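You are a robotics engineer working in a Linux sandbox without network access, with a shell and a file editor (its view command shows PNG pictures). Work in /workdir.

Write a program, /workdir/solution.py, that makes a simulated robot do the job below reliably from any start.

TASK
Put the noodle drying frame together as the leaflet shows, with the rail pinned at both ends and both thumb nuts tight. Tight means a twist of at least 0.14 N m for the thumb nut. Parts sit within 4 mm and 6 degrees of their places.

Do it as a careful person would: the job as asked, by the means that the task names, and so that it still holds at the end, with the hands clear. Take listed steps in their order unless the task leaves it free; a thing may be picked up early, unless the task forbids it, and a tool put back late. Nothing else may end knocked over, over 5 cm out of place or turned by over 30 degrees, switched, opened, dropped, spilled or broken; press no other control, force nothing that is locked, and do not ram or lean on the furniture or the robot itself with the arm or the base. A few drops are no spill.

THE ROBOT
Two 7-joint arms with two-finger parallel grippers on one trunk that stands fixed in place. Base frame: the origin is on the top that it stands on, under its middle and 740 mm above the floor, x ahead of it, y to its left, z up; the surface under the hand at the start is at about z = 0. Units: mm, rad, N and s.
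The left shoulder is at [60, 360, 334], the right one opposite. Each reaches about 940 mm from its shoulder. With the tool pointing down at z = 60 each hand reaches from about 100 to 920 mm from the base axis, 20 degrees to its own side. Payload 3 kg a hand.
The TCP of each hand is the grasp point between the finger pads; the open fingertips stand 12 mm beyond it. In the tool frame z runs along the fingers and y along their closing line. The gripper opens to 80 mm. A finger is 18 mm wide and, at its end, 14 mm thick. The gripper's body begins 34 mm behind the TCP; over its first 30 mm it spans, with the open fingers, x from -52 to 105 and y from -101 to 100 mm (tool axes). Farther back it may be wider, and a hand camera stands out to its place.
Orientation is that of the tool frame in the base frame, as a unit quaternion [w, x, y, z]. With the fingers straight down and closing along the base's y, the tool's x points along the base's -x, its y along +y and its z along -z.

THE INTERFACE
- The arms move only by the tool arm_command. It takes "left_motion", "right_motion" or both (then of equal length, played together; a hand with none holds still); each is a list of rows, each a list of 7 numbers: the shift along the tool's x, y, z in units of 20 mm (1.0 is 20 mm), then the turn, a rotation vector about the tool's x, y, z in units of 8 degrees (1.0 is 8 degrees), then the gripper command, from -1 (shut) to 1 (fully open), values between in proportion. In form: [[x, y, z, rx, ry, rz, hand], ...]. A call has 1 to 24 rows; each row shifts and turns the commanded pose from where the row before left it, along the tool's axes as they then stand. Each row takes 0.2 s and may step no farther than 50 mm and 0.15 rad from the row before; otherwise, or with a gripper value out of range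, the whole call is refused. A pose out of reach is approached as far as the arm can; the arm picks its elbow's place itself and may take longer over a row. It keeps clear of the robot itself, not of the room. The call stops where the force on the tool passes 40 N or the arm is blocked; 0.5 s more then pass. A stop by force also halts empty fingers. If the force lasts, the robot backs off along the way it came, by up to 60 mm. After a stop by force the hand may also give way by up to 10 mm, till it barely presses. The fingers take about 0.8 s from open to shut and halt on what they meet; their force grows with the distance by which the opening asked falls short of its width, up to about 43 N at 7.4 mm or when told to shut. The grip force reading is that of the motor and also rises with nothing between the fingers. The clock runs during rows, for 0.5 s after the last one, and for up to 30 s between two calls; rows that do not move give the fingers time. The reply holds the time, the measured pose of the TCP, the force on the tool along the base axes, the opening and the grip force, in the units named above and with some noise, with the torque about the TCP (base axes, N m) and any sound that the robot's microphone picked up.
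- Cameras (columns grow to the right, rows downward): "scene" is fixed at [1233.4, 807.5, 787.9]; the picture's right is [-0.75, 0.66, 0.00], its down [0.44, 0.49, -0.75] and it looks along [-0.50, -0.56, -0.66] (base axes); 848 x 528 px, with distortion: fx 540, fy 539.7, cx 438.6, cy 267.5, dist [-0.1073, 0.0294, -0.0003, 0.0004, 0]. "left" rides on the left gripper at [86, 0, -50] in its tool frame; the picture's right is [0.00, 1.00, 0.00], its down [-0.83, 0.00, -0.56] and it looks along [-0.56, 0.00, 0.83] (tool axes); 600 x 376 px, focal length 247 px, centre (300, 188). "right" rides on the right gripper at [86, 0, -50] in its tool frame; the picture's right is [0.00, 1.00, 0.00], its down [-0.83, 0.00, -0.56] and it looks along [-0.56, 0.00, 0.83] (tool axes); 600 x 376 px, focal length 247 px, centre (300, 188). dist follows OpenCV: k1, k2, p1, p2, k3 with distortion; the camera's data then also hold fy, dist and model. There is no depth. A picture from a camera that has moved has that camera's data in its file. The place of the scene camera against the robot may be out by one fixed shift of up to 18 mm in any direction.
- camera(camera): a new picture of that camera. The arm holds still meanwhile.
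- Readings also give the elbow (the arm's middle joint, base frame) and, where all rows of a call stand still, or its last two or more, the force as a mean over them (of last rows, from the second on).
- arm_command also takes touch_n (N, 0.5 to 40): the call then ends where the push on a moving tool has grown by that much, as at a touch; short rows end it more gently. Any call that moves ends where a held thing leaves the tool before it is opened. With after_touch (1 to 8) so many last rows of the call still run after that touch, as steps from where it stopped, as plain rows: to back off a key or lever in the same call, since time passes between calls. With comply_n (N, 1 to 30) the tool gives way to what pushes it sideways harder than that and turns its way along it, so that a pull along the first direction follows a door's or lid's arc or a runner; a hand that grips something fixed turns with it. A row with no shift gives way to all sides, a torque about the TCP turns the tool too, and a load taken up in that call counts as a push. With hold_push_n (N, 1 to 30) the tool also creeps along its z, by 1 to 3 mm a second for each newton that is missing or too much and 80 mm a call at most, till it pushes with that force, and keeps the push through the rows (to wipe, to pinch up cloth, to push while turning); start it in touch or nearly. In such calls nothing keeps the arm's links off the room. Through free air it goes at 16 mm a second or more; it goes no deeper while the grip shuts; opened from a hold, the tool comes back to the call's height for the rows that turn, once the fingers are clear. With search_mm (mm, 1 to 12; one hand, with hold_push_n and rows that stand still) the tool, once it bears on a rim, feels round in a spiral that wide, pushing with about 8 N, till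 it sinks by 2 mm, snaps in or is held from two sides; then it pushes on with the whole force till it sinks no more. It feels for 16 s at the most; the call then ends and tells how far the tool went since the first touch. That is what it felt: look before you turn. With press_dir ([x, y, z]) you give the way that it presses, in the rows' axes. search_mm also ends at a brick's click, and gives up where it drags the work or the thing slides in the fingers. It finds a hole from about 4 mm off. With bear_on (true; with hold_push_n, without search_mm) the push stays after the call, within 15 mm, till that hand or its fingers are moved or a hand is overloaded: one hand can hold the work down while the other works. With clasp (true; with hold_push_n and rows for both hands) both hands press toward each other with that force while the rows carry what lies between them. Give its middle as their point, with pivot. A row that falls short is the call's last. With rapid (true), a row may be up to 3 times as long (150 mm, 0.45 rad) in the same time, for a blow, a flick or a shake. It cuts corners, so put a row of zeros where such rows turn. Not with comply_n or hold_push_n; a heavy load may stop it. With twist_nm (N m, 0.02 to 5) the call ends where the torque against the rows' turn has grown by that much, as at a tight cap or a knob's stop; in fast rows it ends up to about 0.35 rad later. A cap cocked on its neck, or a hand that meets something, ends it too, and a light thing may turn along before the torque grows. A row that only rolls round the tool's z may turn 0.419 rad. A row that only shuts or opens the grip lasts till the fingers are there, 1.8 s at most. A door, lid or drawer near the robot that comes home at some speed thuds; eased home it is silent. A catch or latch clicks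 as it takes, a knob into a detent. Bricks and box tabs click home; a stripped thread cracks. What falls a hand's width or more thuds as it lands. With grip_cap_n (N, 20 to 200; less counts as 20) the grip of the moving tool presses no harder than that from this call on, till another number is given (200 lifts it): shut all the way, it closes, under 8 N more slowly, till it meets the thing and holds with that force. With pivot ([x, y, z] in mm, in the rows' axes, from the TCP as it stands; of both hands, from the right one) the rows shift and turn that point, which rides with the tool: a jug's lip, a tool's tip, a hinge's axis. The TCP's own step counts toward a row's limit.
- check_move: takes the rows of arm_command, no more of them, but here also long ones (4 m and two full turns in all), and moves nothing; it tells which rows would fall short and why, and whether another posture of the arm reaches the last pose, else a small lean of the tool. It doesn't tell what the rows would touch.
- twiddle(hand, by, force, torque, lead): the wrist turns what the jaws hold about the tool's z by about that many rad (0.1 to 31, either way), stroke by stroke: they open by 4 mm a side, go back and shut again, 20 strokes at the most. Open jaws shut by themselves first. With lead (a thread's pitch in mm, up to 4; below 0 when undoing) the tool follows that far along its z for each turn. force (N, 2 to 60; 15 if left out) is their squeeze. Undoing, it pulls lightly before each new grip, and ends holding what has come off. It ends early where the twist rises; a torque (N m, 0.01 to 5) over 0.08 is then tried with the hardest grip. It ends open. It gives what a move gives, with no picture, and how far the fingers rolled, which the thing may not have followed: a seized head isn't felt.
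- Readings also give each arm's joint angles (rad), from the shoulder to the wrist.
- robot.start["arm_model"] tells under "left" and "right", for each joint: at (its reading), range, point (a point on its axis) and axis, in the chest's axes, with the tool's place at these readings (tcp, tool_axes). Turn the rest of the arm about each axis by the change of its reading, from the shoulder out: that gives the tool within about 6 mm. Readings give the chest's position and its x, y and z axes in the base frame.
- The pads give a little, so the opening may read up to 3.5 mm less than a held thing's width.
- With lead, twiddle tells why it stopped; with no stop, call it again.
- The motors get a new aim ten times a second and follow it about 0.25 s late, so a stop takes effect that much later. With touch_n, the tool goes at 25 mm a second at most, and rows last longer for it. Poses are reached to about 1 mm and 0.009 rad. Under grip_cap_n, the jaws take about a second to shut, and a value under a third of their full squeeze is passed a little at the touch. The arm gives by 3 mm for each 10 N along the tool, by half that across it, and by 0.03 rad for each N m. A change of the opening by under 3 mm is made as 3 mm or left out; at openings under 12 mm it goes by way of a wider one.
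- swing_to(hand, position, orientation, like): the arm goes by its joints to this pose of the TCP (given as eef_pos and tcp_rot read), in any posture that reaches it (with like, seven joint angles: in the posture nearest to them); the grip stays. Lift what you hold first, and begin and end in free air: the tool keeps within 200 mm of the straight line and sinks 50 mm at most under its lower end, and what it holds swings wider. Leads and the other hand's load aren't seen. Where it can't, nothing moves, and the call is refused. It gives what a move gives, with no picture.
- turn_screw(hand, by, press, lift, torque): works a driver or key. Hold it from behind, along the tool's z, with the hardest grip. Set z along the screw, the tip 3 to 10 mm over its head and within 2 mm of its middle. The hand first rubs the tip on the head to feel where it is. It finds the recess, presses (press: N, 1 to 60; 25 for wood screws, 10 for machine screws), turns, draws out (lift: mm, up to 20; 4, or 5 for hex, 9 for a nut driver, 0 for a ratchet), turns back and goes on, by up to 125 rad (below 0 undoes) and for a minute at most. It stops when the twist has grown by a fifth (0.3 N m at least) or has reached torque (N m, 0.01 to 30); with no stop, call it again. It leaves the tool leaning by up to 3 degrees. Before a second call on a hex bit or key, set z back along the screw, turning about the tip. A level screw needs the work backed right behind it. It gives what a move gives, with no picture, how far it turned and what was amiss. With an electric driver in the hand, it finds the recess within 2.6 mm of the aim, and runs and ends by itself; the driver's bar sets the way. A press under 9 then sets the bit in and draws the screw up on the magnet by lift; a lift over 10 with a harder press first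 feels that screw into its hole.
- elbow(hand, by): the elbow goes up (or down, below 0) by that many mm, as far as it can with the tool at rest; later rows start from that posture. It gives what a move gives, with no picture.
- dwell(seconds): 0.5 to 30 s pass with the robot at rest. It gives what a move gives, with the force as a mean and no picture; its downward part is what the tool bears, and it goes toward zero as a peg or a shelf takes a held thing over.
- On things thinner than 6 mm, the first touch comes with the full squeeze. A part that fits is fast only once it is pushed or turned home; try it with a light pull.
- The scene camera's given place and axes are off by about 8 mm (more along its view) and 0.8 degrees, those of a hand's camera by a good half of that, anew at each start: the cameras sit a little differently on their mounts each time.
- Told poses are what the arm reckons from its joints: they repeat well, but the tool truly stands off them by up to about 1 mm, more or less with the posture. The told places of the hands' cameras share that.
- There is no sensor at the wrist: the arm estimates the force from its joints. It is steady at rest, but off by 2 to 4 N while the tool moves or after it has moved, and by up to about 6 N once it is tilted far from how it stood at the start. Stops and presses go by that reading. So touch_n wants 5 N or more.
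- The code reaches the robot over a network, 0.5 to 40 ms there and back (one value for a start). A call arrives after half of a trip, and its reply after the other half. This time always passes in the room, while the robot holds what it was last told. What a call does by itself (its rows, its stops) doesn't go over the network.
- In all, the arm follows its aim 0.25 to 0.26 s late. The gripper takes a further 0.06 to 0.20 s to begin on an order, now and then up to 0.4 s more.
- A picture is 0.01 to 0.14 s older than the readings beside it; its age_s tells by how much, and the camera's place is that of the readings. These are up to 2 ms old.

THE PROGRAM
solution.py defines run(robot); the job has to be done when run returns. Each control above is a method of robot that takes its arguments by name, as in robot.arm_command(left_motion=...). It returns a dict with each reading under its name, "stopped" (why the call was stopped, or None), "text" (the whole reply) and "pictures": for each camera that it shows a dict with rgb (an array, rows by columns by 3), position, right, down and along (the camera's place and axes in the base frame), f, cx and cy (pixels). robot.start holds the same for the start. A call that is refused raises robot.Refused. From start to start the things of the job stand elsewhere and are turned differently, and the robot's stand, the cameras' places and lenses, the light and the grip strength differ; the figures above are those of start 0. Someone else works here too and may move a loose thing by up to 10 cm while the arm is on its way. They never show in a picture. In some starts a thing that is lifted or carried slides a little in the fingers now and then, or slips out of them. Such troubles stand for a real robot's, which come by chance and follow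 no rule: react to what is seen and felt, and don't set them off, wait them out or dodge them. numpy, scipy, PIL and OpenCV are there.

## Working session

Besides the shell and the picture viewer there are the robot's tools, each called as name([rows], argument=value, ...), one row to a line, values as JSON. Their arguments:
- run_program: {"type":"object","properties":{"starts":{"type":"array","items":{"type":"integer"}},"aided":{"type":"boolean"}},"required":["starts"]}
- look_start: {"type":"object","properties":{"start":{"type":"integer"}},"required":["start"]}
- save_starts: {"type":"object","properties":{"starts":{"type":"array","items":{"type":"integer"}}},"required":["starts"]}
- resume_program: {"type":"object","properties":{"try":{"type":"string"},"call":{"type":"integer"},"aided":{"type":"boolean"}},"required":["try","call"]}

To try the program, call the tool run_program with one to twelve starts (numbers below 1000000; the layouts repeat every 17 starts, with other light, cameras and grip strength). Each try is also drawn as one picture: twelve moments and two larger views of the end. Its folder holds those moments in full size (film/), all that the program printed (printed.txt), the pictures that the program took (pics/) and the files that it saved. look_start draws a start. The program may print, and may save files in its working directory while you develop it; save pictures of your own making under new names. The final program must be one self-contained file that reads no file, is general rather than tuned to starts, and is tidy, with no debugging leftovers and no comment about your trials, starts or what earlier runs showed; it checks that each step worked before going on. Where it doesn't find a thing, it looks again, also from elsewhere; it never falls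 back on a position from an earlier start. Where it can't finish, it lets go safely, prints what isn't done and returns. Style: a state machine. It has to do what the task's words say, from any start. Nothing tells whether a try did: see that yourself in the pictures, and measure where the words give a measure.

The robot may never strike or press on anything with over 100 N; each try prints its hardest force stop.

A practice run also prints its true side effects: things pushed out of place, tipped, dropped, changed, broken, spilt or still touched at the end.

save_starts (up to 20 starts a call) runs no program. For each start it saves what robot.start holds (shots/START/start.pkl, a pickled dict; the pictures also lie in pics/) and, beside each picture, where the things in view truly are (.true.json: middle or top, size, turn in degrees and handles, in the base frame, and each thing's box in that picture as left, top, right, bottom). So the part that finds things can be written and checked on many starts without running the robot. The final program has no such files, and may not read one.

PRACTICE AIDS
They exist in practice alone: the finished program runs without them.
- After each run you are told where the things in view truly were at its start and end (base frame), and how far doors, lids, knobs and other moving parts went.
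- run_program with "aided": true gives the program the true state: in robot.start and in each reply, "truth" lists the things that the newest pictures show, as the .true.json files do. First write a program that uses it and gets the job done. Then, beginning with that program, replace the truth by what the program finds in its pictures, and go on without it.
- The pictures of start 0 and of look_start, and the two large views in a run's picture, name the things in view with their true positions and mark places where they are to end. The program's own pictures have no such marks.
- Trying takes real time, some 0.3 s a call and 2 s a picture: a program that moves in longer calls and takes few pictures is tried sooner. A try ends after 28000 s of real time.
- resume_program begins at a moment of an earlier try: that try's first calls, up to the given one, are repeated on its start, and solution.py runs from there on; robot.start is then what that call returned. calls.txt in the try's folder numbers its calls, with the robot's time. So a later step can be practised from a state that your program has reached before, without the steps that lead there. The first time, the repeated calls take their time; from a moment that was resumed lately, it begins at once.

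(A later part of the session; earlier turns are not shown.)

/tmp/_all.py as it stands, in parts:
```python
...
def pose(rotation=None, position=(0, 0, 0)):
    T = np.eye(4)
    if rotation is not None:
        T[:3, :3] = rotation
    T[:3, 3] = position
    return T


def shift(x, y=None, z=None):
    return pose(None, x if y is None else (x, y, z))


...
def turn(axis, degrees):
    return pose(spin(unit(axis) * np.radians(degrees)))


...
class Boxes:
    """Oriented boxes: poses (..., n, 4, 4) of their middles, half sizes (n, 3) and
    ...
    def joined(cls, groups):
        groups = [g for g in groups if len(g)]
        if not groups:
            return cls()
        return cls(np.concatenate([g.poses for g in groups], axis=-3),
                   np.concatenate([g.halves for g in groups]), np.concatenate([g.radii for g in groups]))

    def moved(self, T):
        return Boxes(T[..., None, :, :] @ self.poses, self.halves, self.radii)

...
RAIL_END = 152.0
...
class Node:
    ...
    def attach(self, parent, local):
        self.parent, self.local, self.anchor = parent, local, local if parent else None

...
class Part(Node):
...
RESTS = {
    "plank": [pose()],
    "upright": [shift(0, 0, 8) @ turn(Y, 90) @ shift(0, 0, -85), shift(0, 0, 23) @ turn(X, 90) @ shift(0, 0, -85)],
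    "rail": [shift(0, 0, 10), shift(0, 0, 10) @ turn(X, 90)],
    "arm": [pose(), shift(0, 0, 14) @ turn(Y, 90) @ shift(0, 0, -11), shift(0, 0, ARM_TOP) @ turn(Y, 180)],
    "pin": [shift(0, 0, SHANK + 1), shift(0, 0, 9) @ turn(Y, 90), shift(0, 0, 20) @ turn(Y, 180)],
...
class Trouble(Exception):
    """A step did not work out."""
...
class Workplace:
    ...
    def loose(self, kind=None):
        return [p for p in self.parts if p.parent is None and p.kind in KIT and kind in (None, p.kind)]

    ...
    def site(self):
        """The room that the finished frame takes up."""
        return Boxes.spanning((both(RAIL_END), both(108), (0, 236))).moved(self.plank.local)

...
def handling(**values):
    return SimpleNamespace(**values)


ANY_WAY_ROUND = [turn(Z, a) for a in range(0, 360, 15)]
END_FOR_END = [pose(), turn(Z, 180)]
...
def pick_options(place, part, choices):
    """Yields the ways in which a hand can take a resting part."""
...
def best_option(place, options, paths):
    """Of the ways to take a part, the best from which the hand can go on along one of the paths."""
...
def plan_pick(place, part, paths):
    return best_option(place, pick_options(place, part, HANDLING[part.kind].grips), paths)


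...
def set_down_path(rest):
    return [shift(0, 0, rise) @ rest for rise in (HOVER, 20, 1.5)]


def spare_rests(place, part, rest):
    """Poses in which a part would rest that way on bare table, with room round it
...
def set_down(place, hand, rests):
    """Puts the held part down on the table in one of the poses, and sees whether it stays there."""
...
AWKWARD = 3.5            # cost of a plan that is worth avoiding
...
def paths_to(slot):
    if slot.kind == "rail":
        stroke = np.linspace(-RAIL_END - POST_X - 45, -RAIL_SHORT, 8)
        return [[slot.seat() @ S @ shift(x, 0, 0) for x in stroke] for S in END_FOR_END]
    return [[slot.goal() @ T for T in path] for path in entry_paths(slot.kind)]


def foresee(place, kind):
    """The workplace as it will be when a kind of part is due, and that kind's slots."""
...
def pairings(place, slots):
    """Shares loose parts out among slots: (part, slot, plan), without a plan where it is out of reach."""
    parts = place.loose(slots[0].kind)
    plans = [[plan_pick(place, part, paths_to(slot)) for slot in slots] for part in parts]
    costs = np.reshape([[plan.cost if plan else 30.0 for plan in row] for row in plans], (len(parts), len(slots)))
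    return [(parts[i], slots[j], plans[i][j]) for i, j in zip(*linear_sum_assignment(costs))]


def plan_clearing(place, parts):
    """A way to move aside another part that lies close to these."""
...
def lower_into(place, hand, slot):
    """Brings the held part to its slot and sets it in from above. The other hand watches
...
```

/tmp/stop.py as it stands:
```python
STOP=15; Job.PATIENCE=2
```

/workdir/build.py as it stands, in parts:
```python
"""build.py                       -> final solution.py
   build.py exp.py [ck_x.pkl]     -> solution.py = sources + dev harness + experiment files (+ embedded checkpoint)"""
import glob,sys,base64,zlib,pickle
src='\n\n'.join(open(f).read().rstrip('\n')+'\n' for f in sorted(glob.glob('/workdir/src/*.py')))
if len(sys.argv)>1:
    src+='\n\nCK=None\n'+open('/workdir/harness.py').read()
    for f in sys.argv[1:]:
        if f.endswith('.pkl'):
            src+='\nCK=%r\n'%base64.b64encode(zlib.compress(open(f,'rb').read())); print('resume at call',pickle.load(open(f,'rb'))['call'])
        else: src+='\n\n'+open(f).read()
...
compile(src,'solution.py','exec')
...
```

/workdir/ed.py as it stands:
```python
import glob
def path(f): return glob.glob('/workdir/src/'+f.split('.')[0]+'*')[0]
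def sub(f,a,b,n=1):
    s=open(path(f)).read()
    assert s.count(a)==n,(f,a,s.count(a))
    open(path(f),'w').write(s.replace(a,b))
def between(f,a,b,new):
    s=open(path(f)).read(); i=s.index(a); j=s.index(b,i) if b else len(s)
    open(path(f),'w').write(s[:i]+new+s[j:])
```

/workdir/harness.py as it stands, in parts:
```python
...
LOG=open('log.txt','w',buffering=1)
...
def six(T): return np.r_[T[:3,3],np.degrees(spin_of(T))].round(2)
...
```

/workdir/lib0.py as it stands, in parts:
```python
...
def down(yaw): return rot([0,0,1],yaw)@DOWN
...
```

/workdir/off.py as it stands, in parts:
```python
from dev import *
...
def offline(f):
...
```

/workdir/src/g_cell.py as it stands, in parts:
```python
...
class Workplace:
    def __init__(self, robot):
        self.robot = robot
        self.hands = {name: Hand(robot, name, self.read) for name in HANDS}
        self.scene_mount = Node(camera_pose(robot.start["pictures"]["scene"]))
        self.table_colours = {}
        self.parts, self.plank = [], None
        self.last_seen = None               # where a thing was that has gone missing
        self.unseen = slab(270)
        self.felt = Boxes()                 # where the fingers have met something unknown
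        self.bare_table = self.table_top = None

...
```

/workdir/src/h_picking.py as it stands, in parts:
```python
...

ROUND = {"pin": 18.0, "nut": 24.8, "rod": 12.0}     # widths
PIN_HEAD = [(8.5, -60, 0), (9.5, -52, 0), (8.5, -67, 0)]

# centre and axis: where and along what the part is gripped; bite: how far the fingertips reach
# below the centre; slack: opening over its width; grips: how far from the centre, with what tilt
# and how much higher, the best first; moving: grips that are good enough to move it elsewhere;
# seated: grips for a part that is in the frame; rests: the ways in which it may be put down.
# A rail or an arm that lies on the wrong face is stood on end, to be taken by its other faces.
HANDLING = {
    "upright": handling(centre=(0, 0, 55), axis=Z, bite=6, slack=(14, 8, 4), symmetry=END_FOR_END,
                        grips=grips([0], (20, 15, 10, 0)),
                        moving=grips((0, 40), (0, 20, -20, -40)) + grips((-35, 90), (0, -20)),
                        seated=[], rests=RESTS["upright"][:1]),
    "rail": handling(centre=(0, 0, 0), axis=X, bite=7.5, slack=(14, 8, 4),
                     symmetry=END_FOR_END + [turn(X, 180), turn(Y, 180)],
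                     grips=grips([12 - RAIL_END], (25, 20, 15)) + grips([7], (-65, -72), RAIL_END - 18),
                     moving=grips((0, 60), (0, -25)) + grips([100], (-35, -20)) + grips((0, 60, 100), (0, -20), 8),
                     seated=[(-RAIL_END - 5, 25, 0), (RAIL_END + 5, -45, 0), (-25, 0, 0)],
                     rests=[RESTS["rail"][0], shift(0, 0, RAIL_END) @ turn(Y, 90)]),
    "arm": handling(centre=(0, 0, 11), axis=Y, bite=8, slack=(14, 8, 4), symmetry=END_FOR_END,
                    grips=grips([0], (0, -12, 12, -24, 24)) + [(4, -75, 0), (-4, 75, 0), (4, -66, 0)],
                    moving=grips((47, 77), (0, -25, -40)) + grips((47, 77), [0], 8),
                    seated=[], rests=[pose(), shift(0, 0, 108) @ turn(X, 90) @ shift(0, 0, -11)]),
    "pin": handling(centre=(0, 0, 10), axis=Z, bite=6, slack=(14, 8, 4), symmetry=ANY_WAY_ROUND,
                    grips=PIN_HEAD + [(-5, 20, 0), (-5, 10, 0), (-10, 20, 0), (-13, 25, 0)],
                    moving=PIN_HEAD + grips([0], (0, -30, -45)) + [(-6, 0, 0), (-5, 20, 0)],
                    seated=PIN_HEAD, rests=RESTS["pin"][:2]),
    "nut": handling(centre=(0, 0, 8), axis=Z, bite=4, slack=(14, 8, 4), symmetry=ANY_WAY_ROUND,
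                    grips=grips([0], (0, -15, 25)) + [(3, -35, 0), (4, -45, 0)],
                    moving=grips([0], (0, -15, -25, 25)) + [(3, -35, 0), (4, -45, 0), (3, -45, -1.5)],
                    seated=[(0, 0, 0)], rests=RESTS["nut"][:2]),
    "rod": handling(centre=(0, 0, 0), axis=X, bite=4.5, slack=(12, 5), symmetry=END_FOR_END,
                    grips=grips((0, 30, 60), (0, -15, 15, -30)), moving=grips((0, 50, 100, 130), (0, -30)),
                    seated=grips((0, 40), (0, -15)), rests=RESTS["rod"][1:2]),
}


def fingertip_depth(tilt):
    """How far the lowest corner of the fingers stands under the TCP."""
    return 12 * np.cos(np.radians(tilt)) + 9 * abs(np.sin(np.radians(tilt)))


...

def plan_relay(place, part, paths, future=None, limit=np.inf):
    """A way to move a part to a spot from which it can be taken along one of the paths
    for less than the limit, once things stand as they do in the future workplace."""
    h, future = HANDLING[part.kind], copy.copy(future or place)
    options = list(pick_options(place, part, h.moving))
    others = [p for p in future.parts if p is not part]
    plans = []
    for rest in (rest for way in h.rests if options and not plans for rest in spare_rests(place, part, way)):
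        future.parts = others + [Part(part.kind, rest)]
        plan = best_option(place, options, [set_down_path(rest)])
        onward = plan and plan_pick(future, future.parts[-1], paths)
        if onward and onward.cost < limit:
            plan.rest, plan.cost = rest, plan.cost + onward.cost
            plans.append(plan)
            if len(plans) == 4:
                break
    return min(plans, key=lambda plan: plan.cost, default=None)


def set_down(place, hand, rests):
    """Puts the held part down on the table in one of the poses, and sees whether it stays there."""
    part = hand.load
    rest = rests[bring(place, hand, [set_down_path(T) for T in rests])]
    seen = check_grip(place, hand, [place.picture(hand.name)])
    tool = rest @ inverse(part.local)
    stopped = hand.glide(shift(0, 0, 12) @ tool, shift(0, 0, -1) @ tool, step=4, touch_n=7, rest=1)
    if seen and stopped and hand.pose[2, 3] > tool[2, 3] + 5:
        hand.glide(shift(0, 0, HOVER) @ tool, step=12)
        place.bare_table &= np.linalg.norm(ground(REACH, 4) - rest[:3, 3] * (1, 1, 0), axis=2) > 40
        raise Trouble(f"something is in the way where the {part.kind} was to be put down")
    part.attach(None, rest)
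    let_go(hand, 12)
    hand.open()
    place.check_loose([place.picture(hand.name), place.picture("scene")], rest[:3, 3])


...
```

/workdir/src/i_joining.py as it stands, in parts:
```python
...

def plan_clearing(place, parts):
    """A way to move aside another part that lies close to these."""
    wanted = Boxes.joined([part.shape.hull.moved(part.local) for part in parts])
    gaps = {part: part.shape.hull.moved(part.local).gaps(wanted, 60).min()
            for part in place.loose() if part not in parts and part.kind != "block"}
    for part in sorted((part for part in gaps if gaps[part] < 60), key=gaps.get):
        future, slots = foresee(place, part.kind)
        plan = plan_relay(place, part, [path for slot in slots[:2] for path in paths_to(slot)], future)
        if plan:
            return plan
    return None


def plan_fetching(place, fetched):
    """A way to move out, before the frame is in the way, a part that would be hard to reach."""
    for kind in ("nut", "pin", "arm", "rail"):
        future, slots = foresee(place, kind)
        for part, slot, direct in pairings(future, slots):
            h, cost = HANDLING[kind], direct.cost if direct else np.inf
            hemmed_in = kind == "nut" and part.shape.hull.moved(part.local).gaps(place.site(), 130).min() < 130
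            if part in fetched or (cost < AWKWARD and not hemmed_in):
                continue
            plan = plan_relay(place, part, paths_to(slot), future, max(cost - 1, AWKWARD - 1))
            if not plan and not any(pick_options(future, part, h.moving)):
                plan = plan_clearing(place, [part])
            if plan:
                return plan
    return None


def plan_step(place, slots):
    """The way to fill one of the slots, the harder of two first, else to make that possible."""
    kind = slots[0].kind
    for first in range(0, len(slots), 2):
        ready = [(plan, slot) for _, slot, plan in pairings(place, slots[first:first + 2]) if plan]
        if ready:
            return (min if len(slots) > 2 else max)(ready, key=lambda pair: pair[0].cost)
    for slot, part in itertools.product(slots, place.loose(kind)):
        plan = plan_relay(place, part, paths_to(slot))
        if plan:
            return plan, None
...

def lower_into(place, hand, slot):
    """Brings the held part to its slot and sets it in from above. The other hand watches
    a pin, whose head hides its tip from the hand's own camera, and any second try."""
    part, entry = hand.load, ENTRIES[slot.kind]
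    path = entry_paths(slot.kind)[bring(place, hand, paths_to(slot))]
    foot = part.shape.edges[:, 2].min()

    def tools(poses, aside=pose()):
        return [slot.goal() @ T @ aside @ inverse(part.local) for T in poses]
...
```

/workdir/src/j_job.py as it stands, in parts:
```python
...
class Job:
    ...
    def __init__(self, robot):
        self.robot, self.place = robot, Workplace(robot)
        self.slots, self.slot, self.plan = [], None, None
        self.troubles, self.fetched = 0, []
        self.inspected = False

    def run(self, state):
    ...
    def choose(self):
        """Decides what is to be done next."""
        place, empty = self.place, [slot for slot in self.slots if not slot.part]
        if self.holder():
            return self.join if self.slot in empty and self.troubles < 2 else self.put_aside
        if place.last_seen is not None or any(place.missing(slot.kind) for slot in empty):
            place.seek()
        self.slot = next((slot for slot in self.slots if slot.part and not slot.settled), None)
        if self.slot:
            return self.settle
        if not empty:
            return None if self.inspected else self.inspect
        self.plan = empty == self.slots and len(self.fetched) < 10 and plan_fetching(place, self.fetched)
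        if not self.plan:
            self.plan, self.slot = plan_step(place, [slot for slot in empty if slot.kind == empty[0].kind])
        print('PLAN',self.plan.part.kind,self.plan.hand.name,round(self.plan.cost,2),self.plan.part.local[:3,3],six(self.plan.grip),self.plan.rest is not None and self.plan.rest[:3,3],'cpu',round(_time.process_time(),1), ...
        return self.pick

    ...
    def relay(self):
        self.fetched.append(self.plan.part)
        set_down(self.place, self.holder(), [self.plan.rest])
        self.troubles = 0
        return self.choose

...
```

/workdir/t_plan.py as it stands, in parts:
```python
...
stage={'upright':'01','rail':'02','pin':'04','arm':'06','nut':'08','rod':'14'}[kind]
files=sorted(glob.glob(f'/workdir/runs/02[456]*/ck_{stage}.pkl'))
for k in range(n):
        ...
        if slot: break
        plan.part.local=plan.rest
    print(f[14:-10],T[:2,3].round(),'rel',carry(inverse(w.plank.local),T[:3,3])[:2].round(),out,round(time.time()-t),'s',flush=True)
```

```bash
cd /workdir && cat > /tmp/e.py <<'EOF'
import sys; sys.path.insert(0,'/workdir')
from ed import *
between('h_picking',"ROUND = {","def fingertip_depth",'''ROUND = {"pin": 18.0, "nut": 24.8, "rod": 12.0}     # widths
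PIN_HEAD = [(8.5, -60, 0), (9.5, -52, 0), (8.5, -67, 0)]
TILTS = (0, -20, 20, -40)

# centre and axis: where and along what the part is gripped; bite: how far the fingertips reach
# below the centre; slack: opening over its width; grips: how far from the centre, with what tilt
# and how much higher, the best first; moving: grips that are good enough to move it elsewhere;
# seated: grips for a part that is in the frame; rests: the ways in which it may be put down.
# A rail or an arm that lies on the wrong face is stood on end, to be taken by its other faces,
# and a nut that lies upside down is tipped on to its rim.
HANDLING = {
    "upright": handling(centre=(0, 0, 55), axis=Z, bite=6, slack=(14, 8, 4), symmetry=END_FOR_END,
                        grips=grips([0], (20, 15, 10, 0)), moving=grips((0, 40, -40, 90), TILTS), seated=[],
                        rests=RESTS["upright"]),
    "rail": handling(centre=(0, 0, 0), axis=X, bite=7.5, slack=(14, 8, 4),
                     symmetry=END_FOR_END + [turn(X, 180), turn(Y, 180)],
                     grips=grips([12 - RAIL_END], (25, 20, 15)) + grips([7], (-65, -72), RAIL_END - 18),
                     moving=grips((0, 60, 120), TILTS) + grips((0, 60, 120), (0, -20), 8) + [(-120, 20, 0)],
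                     seated=[(-RAIL_END - 5, 25, 0), (RAIL_END + 5, -45, 0), (-25, 0, 0)],
                     rests=[RESTS["rail"][0], shift(0, 0, RAIL_END) @ turn(Y, 90), RESTS["rail"][1]]),
    "arm": handling(centre=(0, 0, 11), axis=Y, bite=8, slack=(14, 8, 4), symmetry=END_FOR_END,
                    grips=grips([0], (0, -12, 12, -24, 24)) + [(4, -75, 0), (-4, 75, 0), (4, -66, 0)],
                    moving=grips((47, 77, -77), TILTS) + grips((47, 77), [0], 8), seated=[],
                    rests=[pose(), shift(0, 0, 108) @ turn(X, 90) @ shift(0, 0, -11), *RESTS["arm"][1:]]),
    "pin": handling(centre=(0, 0, 10), axis=Z, bite=6, slack=(14, 8, 4), symmetry=ANY_WAY_ROUND,
                    grips=PIN_HEAD + [(-5, 20, 0), (-5, 10, 0), (-10, 20, 0), (-13, 25, 0)],
                    moving=PIN_HEAD + grips((0, -5), TILTS), seated=PIN_HEAD, rests=RESTS["pin"]),
    "nut": handling(centre=(0, 0, 8), axis=Z, bite=4, slack=(14, 8, 4), symmetry=ANY_WAY_ROUND,
                    grips=grips([0], (0, -15, 25)) + [(3, -35, 0), (4, -45, 0)],
                    moving=grips([0], (0, -15, -25)) + [(0, 25, -1.5), (3, -35, 0), (4, -45, 0), (3, -50, -1)],
                    seated=[(0, 0, 0)],
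                    rests=RESTS["nut"][:2] + [shift(0, 0, 14) @ turn(Y, 105) @ shift(0, 0, -8), RESTS["nut"][2]]),
    "rod": handling(centre=(0, 0, 0), axis=X, bite=4.5, slack=(12, 5), symmetry=END_FOR_END,
                    grips=grips((0, 30, 60), (0, -15, 15, -30)), moving=grips((0, 70, 130, -130), TILTS),
                    seated=grips((0, 40), (0, -15)), rests=RESTS["rod"][1:2]),
}


''')
between('h_picking',"def plan_relay(","def set_down(",'''def relays(place, part):
    """Yields, for each way in which a part may rest, the plans that put it down so on a spare spot."""
    options = list(pick_options(place, part, HANDLING[part.kind].moving))

    def plans(rests):
        misses = 0
        for rest in rests:
            plan = best_option(place, options, [set_down_path(rest)])
            if plan:
                plan.rest = rest
                yield plan
            misses = 0 if plan else misses + 1
            if misses > 30:
                return

    for way in HANDLING[part.kind].rests if options else []:
        yield plans(spare_rests(place, part, way))


def plan_relay(place, part, paths, future=None, limit=np.inf):
    """A way to move a part to a spot from which it can be taken along one of the paths
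    for less than the limit, once things stand as they do in the future workplace."""
    future = copy.copy(future or place)
    others = [p for p in future.parts if p is not part]
    for plans in relays(place, part):
        good = []
        for plan in plans:
            future.parts = others + [Part(part.kind, plan.rest)]
            onward = plan_pick(future, future.parts[-1], paths)
            if onward and onward.cost < limit:
                plan.cost += onward.cost
                good.append(plan)
                if len(good) == 4:
                    break
        if good:
            return min(good, key=lambda plan: plan.cost)
    return None


def plan_move(place, parts):
    """A way to move one of the parts that have not been moved yet to a spot with room round it."""
    return next((plan for part in parts if part not in place.moved
                 for plans in relays(place, part) for plan in plans), None)


''')
between('i_joining',"def plan_clearing(","def lower_into(",'''def plan_clearing(place, parts):
    """A way to move aside another part that lies close to these."""
    wanted = Boxes.joined([part.shape.hull.moved(part.local) for part in parts])
    gaps = {part: part.shape.hull.moved(part.local).gaps(wanted, 60).min()
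            for part in place.loose() if part not in parts and part.kind != "block"}
    return plan_move(place, sorted((part for part in gaps if gaps[part] < 60), key=gaps.get))


def plan_fetching(place):
    """A way to move out, before the frame is in the way, a part that would be hard to reach."""
    for kind in ("nut", "pin", "arm", "rail"):
        future, slots = foresee(place, kind)
        for part, slot, direct in pairings(future, slots):
            cost = direct.cost if direct else np.inf
            hemmed_in = kind == "nut" and part.shape.hull.moved(part.local).gaps(place.site(), 130).min() < 130
            if part in place.moved or (cost < AWKWARD and not hemmed_in):
                continue
            print('FETCH',kind,cost,hemmed_in,file=LOG)
            plan = plan_relay(place, part, paths_to(slot), future, max(cost - 1, AWKWARD - 1))
            if not plan and not direct and not any(pick_options(future, part, HANDLING[kind].moving)):
                plan = plan_move(place, [part]) or plan_clearing(place, [part])
            if plan:
                return plan
    return None


def plan_step(place, slots):
    """The way to fill one of the slots, the harder of two first, else to make that possible."""
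    kind = slots[0].kind
    for first in range(0, len(slots), 2):
        ready = [(plan, slot) for _, slot, plan in pairings(place, slots[first:first + 2]) if plan]
        if ready:
            return (min if len(slots) > 2 else max)(ready, key=lambda pair: pair[0].cost)
    for slot, part in itertools.product(slots[:2], place.loose(kind)):
        plan = plan_relay(place, part, paths_to(slot))
        if plan:
            return plan, None
    plan = plan_move(place, place.loose(kind)) or plan_clearing(place, place.loose(kind))
    if not plan:
        place.felt = Boxes()
        raise Trouble(f"no {kind} can be taken to its place")
    return plan, None


''')
sub('g_cell',"""        self.last_seen = None               # where""","""        self.moved = []                     # the parts that have been put down elsewhere
        self.last_seen = None               # where""")
sub('h_picking',"""    part.attach(None, rest)
""","""    part.attach(None, rest)
    place.moved.append(part)
""")
sub('j_job',"        self.fetched.append(self.plan.part)\n","")
sub('j_job',"""        self.troubles, self.fetched = 0, []
        self.inspected = False
""","""        self.troubles, self.inspected = 0, False
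""")
sub('j_job',"len(self.fetched) < 10 and plan_fetching(place, self.fetched)","len(place.moved) < 10 and plan_fetching(place)")
EOF
python3 /tmp/e.py; sed -i 's/        plan.part.local=plan.rest/        plan.part.local=plan.rest; w.moved.append(plan.part)/' t_plan.py
cat > t_.py <<'EOF'
from off import *
for d in sys.argv[1:]:
    w=offline(f'runs/{d}/ck_00.pkl'); print('==',d)
    for k in range(8):
        t=time.time(); p=plan_fetching(w)
        if not p: print('done',round(time.time()-t)); break
        print(p.part.kind,p.hand.name[0],round(p.cost,1),six(p.grip).round(),p.rest[:3,3],round(time.time()-t),'s',flush=True); p.part.local=p.rest; w.moved.append(p.part)
EOF
(python3 t_plan.py arm 1 2; python3 t_plan.py arm 2 3; python3 t_plan.py upright 1 3;python3 t_plan.py nut 2 6;  python3 t_plan.py pin 1 6) > /tmp/p1.txt 2>&1 &
(python3 t_.py 026_start9 026_start0 026_start4 026_start7) > /tmp/p2.txt 2>&1; wait; cat /tmp/p1.txt /tmp/p2.txt | sed -E 's, +, ,g'
```

```text
026_start15 [414. 479.] rel [377. 203.] ['arm l 3.2 >[508. 474. 108.]', 'arm l 1.7 '] 5 s
026_start0 [822. 624.] rel [ 520. -127.] ['FAIL'] 3 s
026_start15 [405. 473.] rel [370. 211.] ['arm l 3.0 >[508. 490. 108.]', 'arm l 2.1 '] 5 s
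026_start0 [831. 629.] rel [ 527. -136.] ['FAIL'] 3 s
025_start2 [701. 337.] rel [187. -31.] ['FAIL'] 1 s
026_start16 [514. 321.] rel [128. 115.] ['upright l 1.4 >[540. 422. 23.]', 'nut l 0.1 >[516. 626. 0.]', 'FAIL'] 79 s
026_start11 [532. 407.] rel [330. 95.] ['upright l 0.4 >[540. 386. 23.]', 'FAIL'] 49 s
025_start8 [ 766. -410.] rel [-645. -53.] ['upright r 0.1 >[ 709. -310. 23.]', 'rod l 3.9 >[444. 518. 6.]', 'FAIL'] 65 s
026_start16 [529. 264.] rel [76. 89.] ['nut l 4.8 >[516. 482. 16.]', 'nut l 2.3 >[516. 490. 16.]', 'nut l 0.9 '] 46 s
026_start11 [772. -99.] rel [-191. -110.] ['nut r 1.6 >[ 516. -130. 16.]', 'nut r 5.6 >[ 485. -233. 16.]', 'nut r 2.3 '] 47 s
024_start6 [ 647. -425.] rel [-600. 72.] ['nut r 2.9 >[ 449. -125. 16.]', 'nut l 0.8 '] 12 s
026_start15 [552. 433.] rel [350. 60.] ['nut l 3.3 >[544. 446. 16.]', 'nut l 1.3 '] 8 s
025_start3 [680. 139.] rel [ 34. -115.] ['nut l 6.3 >[560. 410. 16.]', 'nut l 3.9 '] 8 s
026_start11 [529. -35.] rel [-110. 128.] ['FAIL'] 1 s
026_start15 [ 692. -104.] rel [-166. -145.] ['rod r 1.4 >[ 552. -418. 6.]', 'pin r 2.9 >[ 372. -202. 29.]', 'pin l 1.2 '] 14 s
025_start8 [551. 139.] rel [-71. 82.] ['FAIL'] 0 s
025_start3 [609. 349.] rel [238. -26.] ['pin l 1.2 '] 0 s
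025_start2 [871. 28.] rel [ -98. -241.] ['FAIL'] 3 s
026_start16 [729. 8.] rel [-128. -163.] ['pin r 5.2 >[444. -94. 9.]', 'pin l 1.6 '] 5 s
026_start0 [715. 593.] rel [479. -26.] ['pin l 1.8 '] 0 s
== 026_start9
Traceback (most recent call last):
 File "/workdir/t_.py", line 5, in <module>
 t=time.time(); p=plan_fetching(w)
 ~~~~~~~~~~~~~^^^
 File "/tmp/_all.py", line 2118, in plan_fetching
 print('FETCH',kind,cost,hemmed_in,file=LOG)
 ^^^
NameError: name 'LOG' is not defined
```

```bash
cd /workdir && ls && wc -l src/* && cat dev.py && cat t_.py && cat go.sh
```

```text
ba.pkl
build.py
dev.py
e1.py
e2.py
e3.py
ed.py
geo.py
go.sh
harness.py
lg.sh
lib0.py
lint.py
ll.sh
m.py
mont.py
off.py
pics
runs
shots
sm.sh
solution.py
src
start0
sv.py
t1.py
t10.py
t11.py
t12.py
t13.py
t14.py
t15.py
t16.py
t17.py
t18.py
t2.py
t3.py
t4.py
t5.py
t6.py
t7.py
t8.py
t9.py
t_.py
t_plan.py
v
x1.py
x2.py
x3.py
x4.py
x5.py
xj.py
   179 src/a_geometry.py
   271 src/b_shapes.py
   230 src/c_fitting.py
   256 src/d_finding.py
   234 src/e_arm.py
   109 src/f_hands.py
   280 src/g_cell.py
   357 src/h_picking.py
   448 src/i_joining.py
   143 src/j_job.py
  2507 total
import glob,os,pickle,json,sys
_src=''.join(open(f).read()+'\n\n' for f in sorted(glob.glob('/workdir/src/*.py')))
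open('/tmp/_all.py','w').write(_src)
exec(compile(_src,'/tmp/_all.py','exec'))
np.set_printoptions(precision=2,suppress=True,linewidth=170)
def pk(f): return pickle.load(open(f,'rb'))['pic']
def load(i): return pickle.load(open(f'/workdir/shots/{i}/start.pkl','rb'))
def truth(i):
    d={}
    for c in ('scene','left','right'):
        for t in json.load(open(f'/workdir/shots/{i}/pics/000_{c}.true.json'))['things']:
            d[(t['name'],tuple(t['centre']))]=t
    return [d[k] for k in sorted(d)]
def draw(view,parts,sc=2,crop=None):
    im=cv2.resize(view.rgb,None,fx=sc,fy=sc,interpolation=cv2.INTER_CUBIC)
    for p in parts:
        m=view.match(p,parts,1.5)
        px=view.project(carry(p.world(view.tools),m.points))
        for q,e in zip(px,m.errors):
            cv2.circle(im,tuple(int(round(x)) for x in (q+.5)*sc-.5),1,(0,255,0) if abs(e)<.5 else (255,255,0) if abs(e)<1 else (255,0,255),-1)
    if crop: im=im[crop[1]*sc:crop[3]*sc,crop[0]*sc:crop[2]*sc]
    return im
def save(ims,out='/workdir/v/a.png',cols=2):
    h=max(i.shape[0] for i in ims); w=max(i.shape[1] for i in ims)
    ims=[np.pad(i,((0,h-i.shape[0]+2),(0,w-i.shape[1]+2),(0,0))) for i in ims]
    while len(ims)%cols: ims.append(ims[0]*0)
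    cv2.imwrite(out,np.vstack([np.hstack(ims[k:k+cols]) for k in range(0,len(ims),cols)])[...,::-1])
def face(view,T,o,eu,ev,u0,u1,v0,v1,s=10,grid=5):
    us=(np.arange(u0*s,u1*s)+0.)/s; vs=np.arange(v0*s,v1*s)/s
    V,U=np.meshgrid(vs,us,indexing='ij')
    P=carry(T,np.array(o,float)+U[...,None]*np.array(eu,float)+V[...,None]*np.array(ev,float))
    im=cv2.remap(view.rgb,view.project(P).astype('f4'),None,cv2.INTER_CUBIC)
    ov=im.copy(); gu=range(int(np.ceil(u0/grid))*grid,int(u1),grid); gv=range(int(np.ceil(v0/grid))*grid,int(v1),grid)
    for u in gu: ov[:,int((u-u0)*s)]=(0,255,255)
    for v in gv: ov[int((v-v0)*s)]=(0,255,255)
    im=cv2.addWeighted(im,.7,ov,.3,0)
    for u in gu: cv2.putText(im,str(u),(int((u-u0)*s)+1,10),0,.35,(255,255,255),1)
    for v in gv: cv2.putText(im,str(v),(0,int((v-v0)*s)-1),0,.35,(255,255,255),1)
    return im
def kept(f,mounts=None):
    d=pickle.load(open(f,'rb')); mounts={} if mounts is None else mounts
    m=mounts.setdefault(d['owner'],Node(d['mount'],d['owner']))
    v=View(dict(rgb=d['rgb'],f=d['focal'][0],fy=d['focal'][1],cx=d['centre'][0]+.5,cy=d['centre'][1]+.5,dist=d['dist']),m,{k:Node(T) for k,T in d['tools'].items()},Boxes(*d['bulk']))
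    v.name=os.path.basename(f)[:-4]; v.extra=d; return v
def fitin(im,w=540):
    return cv2.resize(im,(w,int(w*im.shape[0]/im.shape[1])),interpolation=cv2.INTER_AREA)
def stateparts(s):
    P=[Part(k,T) for k,T,_,_ in s['parts']]
    for p,(_,_,par,ex) in zip(P,s['parts']): p.parent=P[par] if isinstance(par,int) else par
    return P
def withstate(f):
    v=kept(f); s=v.extra['state']; v.table_colour=s['colours'].get(v.mount.parent or 'scene'); return v,stateparts(s)
from off import *
for d in sys.argv[1:]:
    w=offline(f'runs/{d}/ck_00.pkl'); print('==',d)
    for k in range(8):
        t=time.time(); p=plan_fetching(w)
        if not p: print('done',round(time.time()-t)); break
        print(p.part.kind,p.hand.name[0],round(p.cost,1),six(p.grip).round(),p.rest[:3,3],round(time.time()-t),'s',flush=True); p.part.local=p.rest; w.moved.append(p.part)
#!/bin/bash
# go.sh STOP [ck.pkl] [PATIENCE]
cd /workdir; echo "STOP=$1; Job.PATIENCE=${3:-2}" > /tmp/stop.py; python3 build.py xj.py /tmp/stop.py ${2#-}
```

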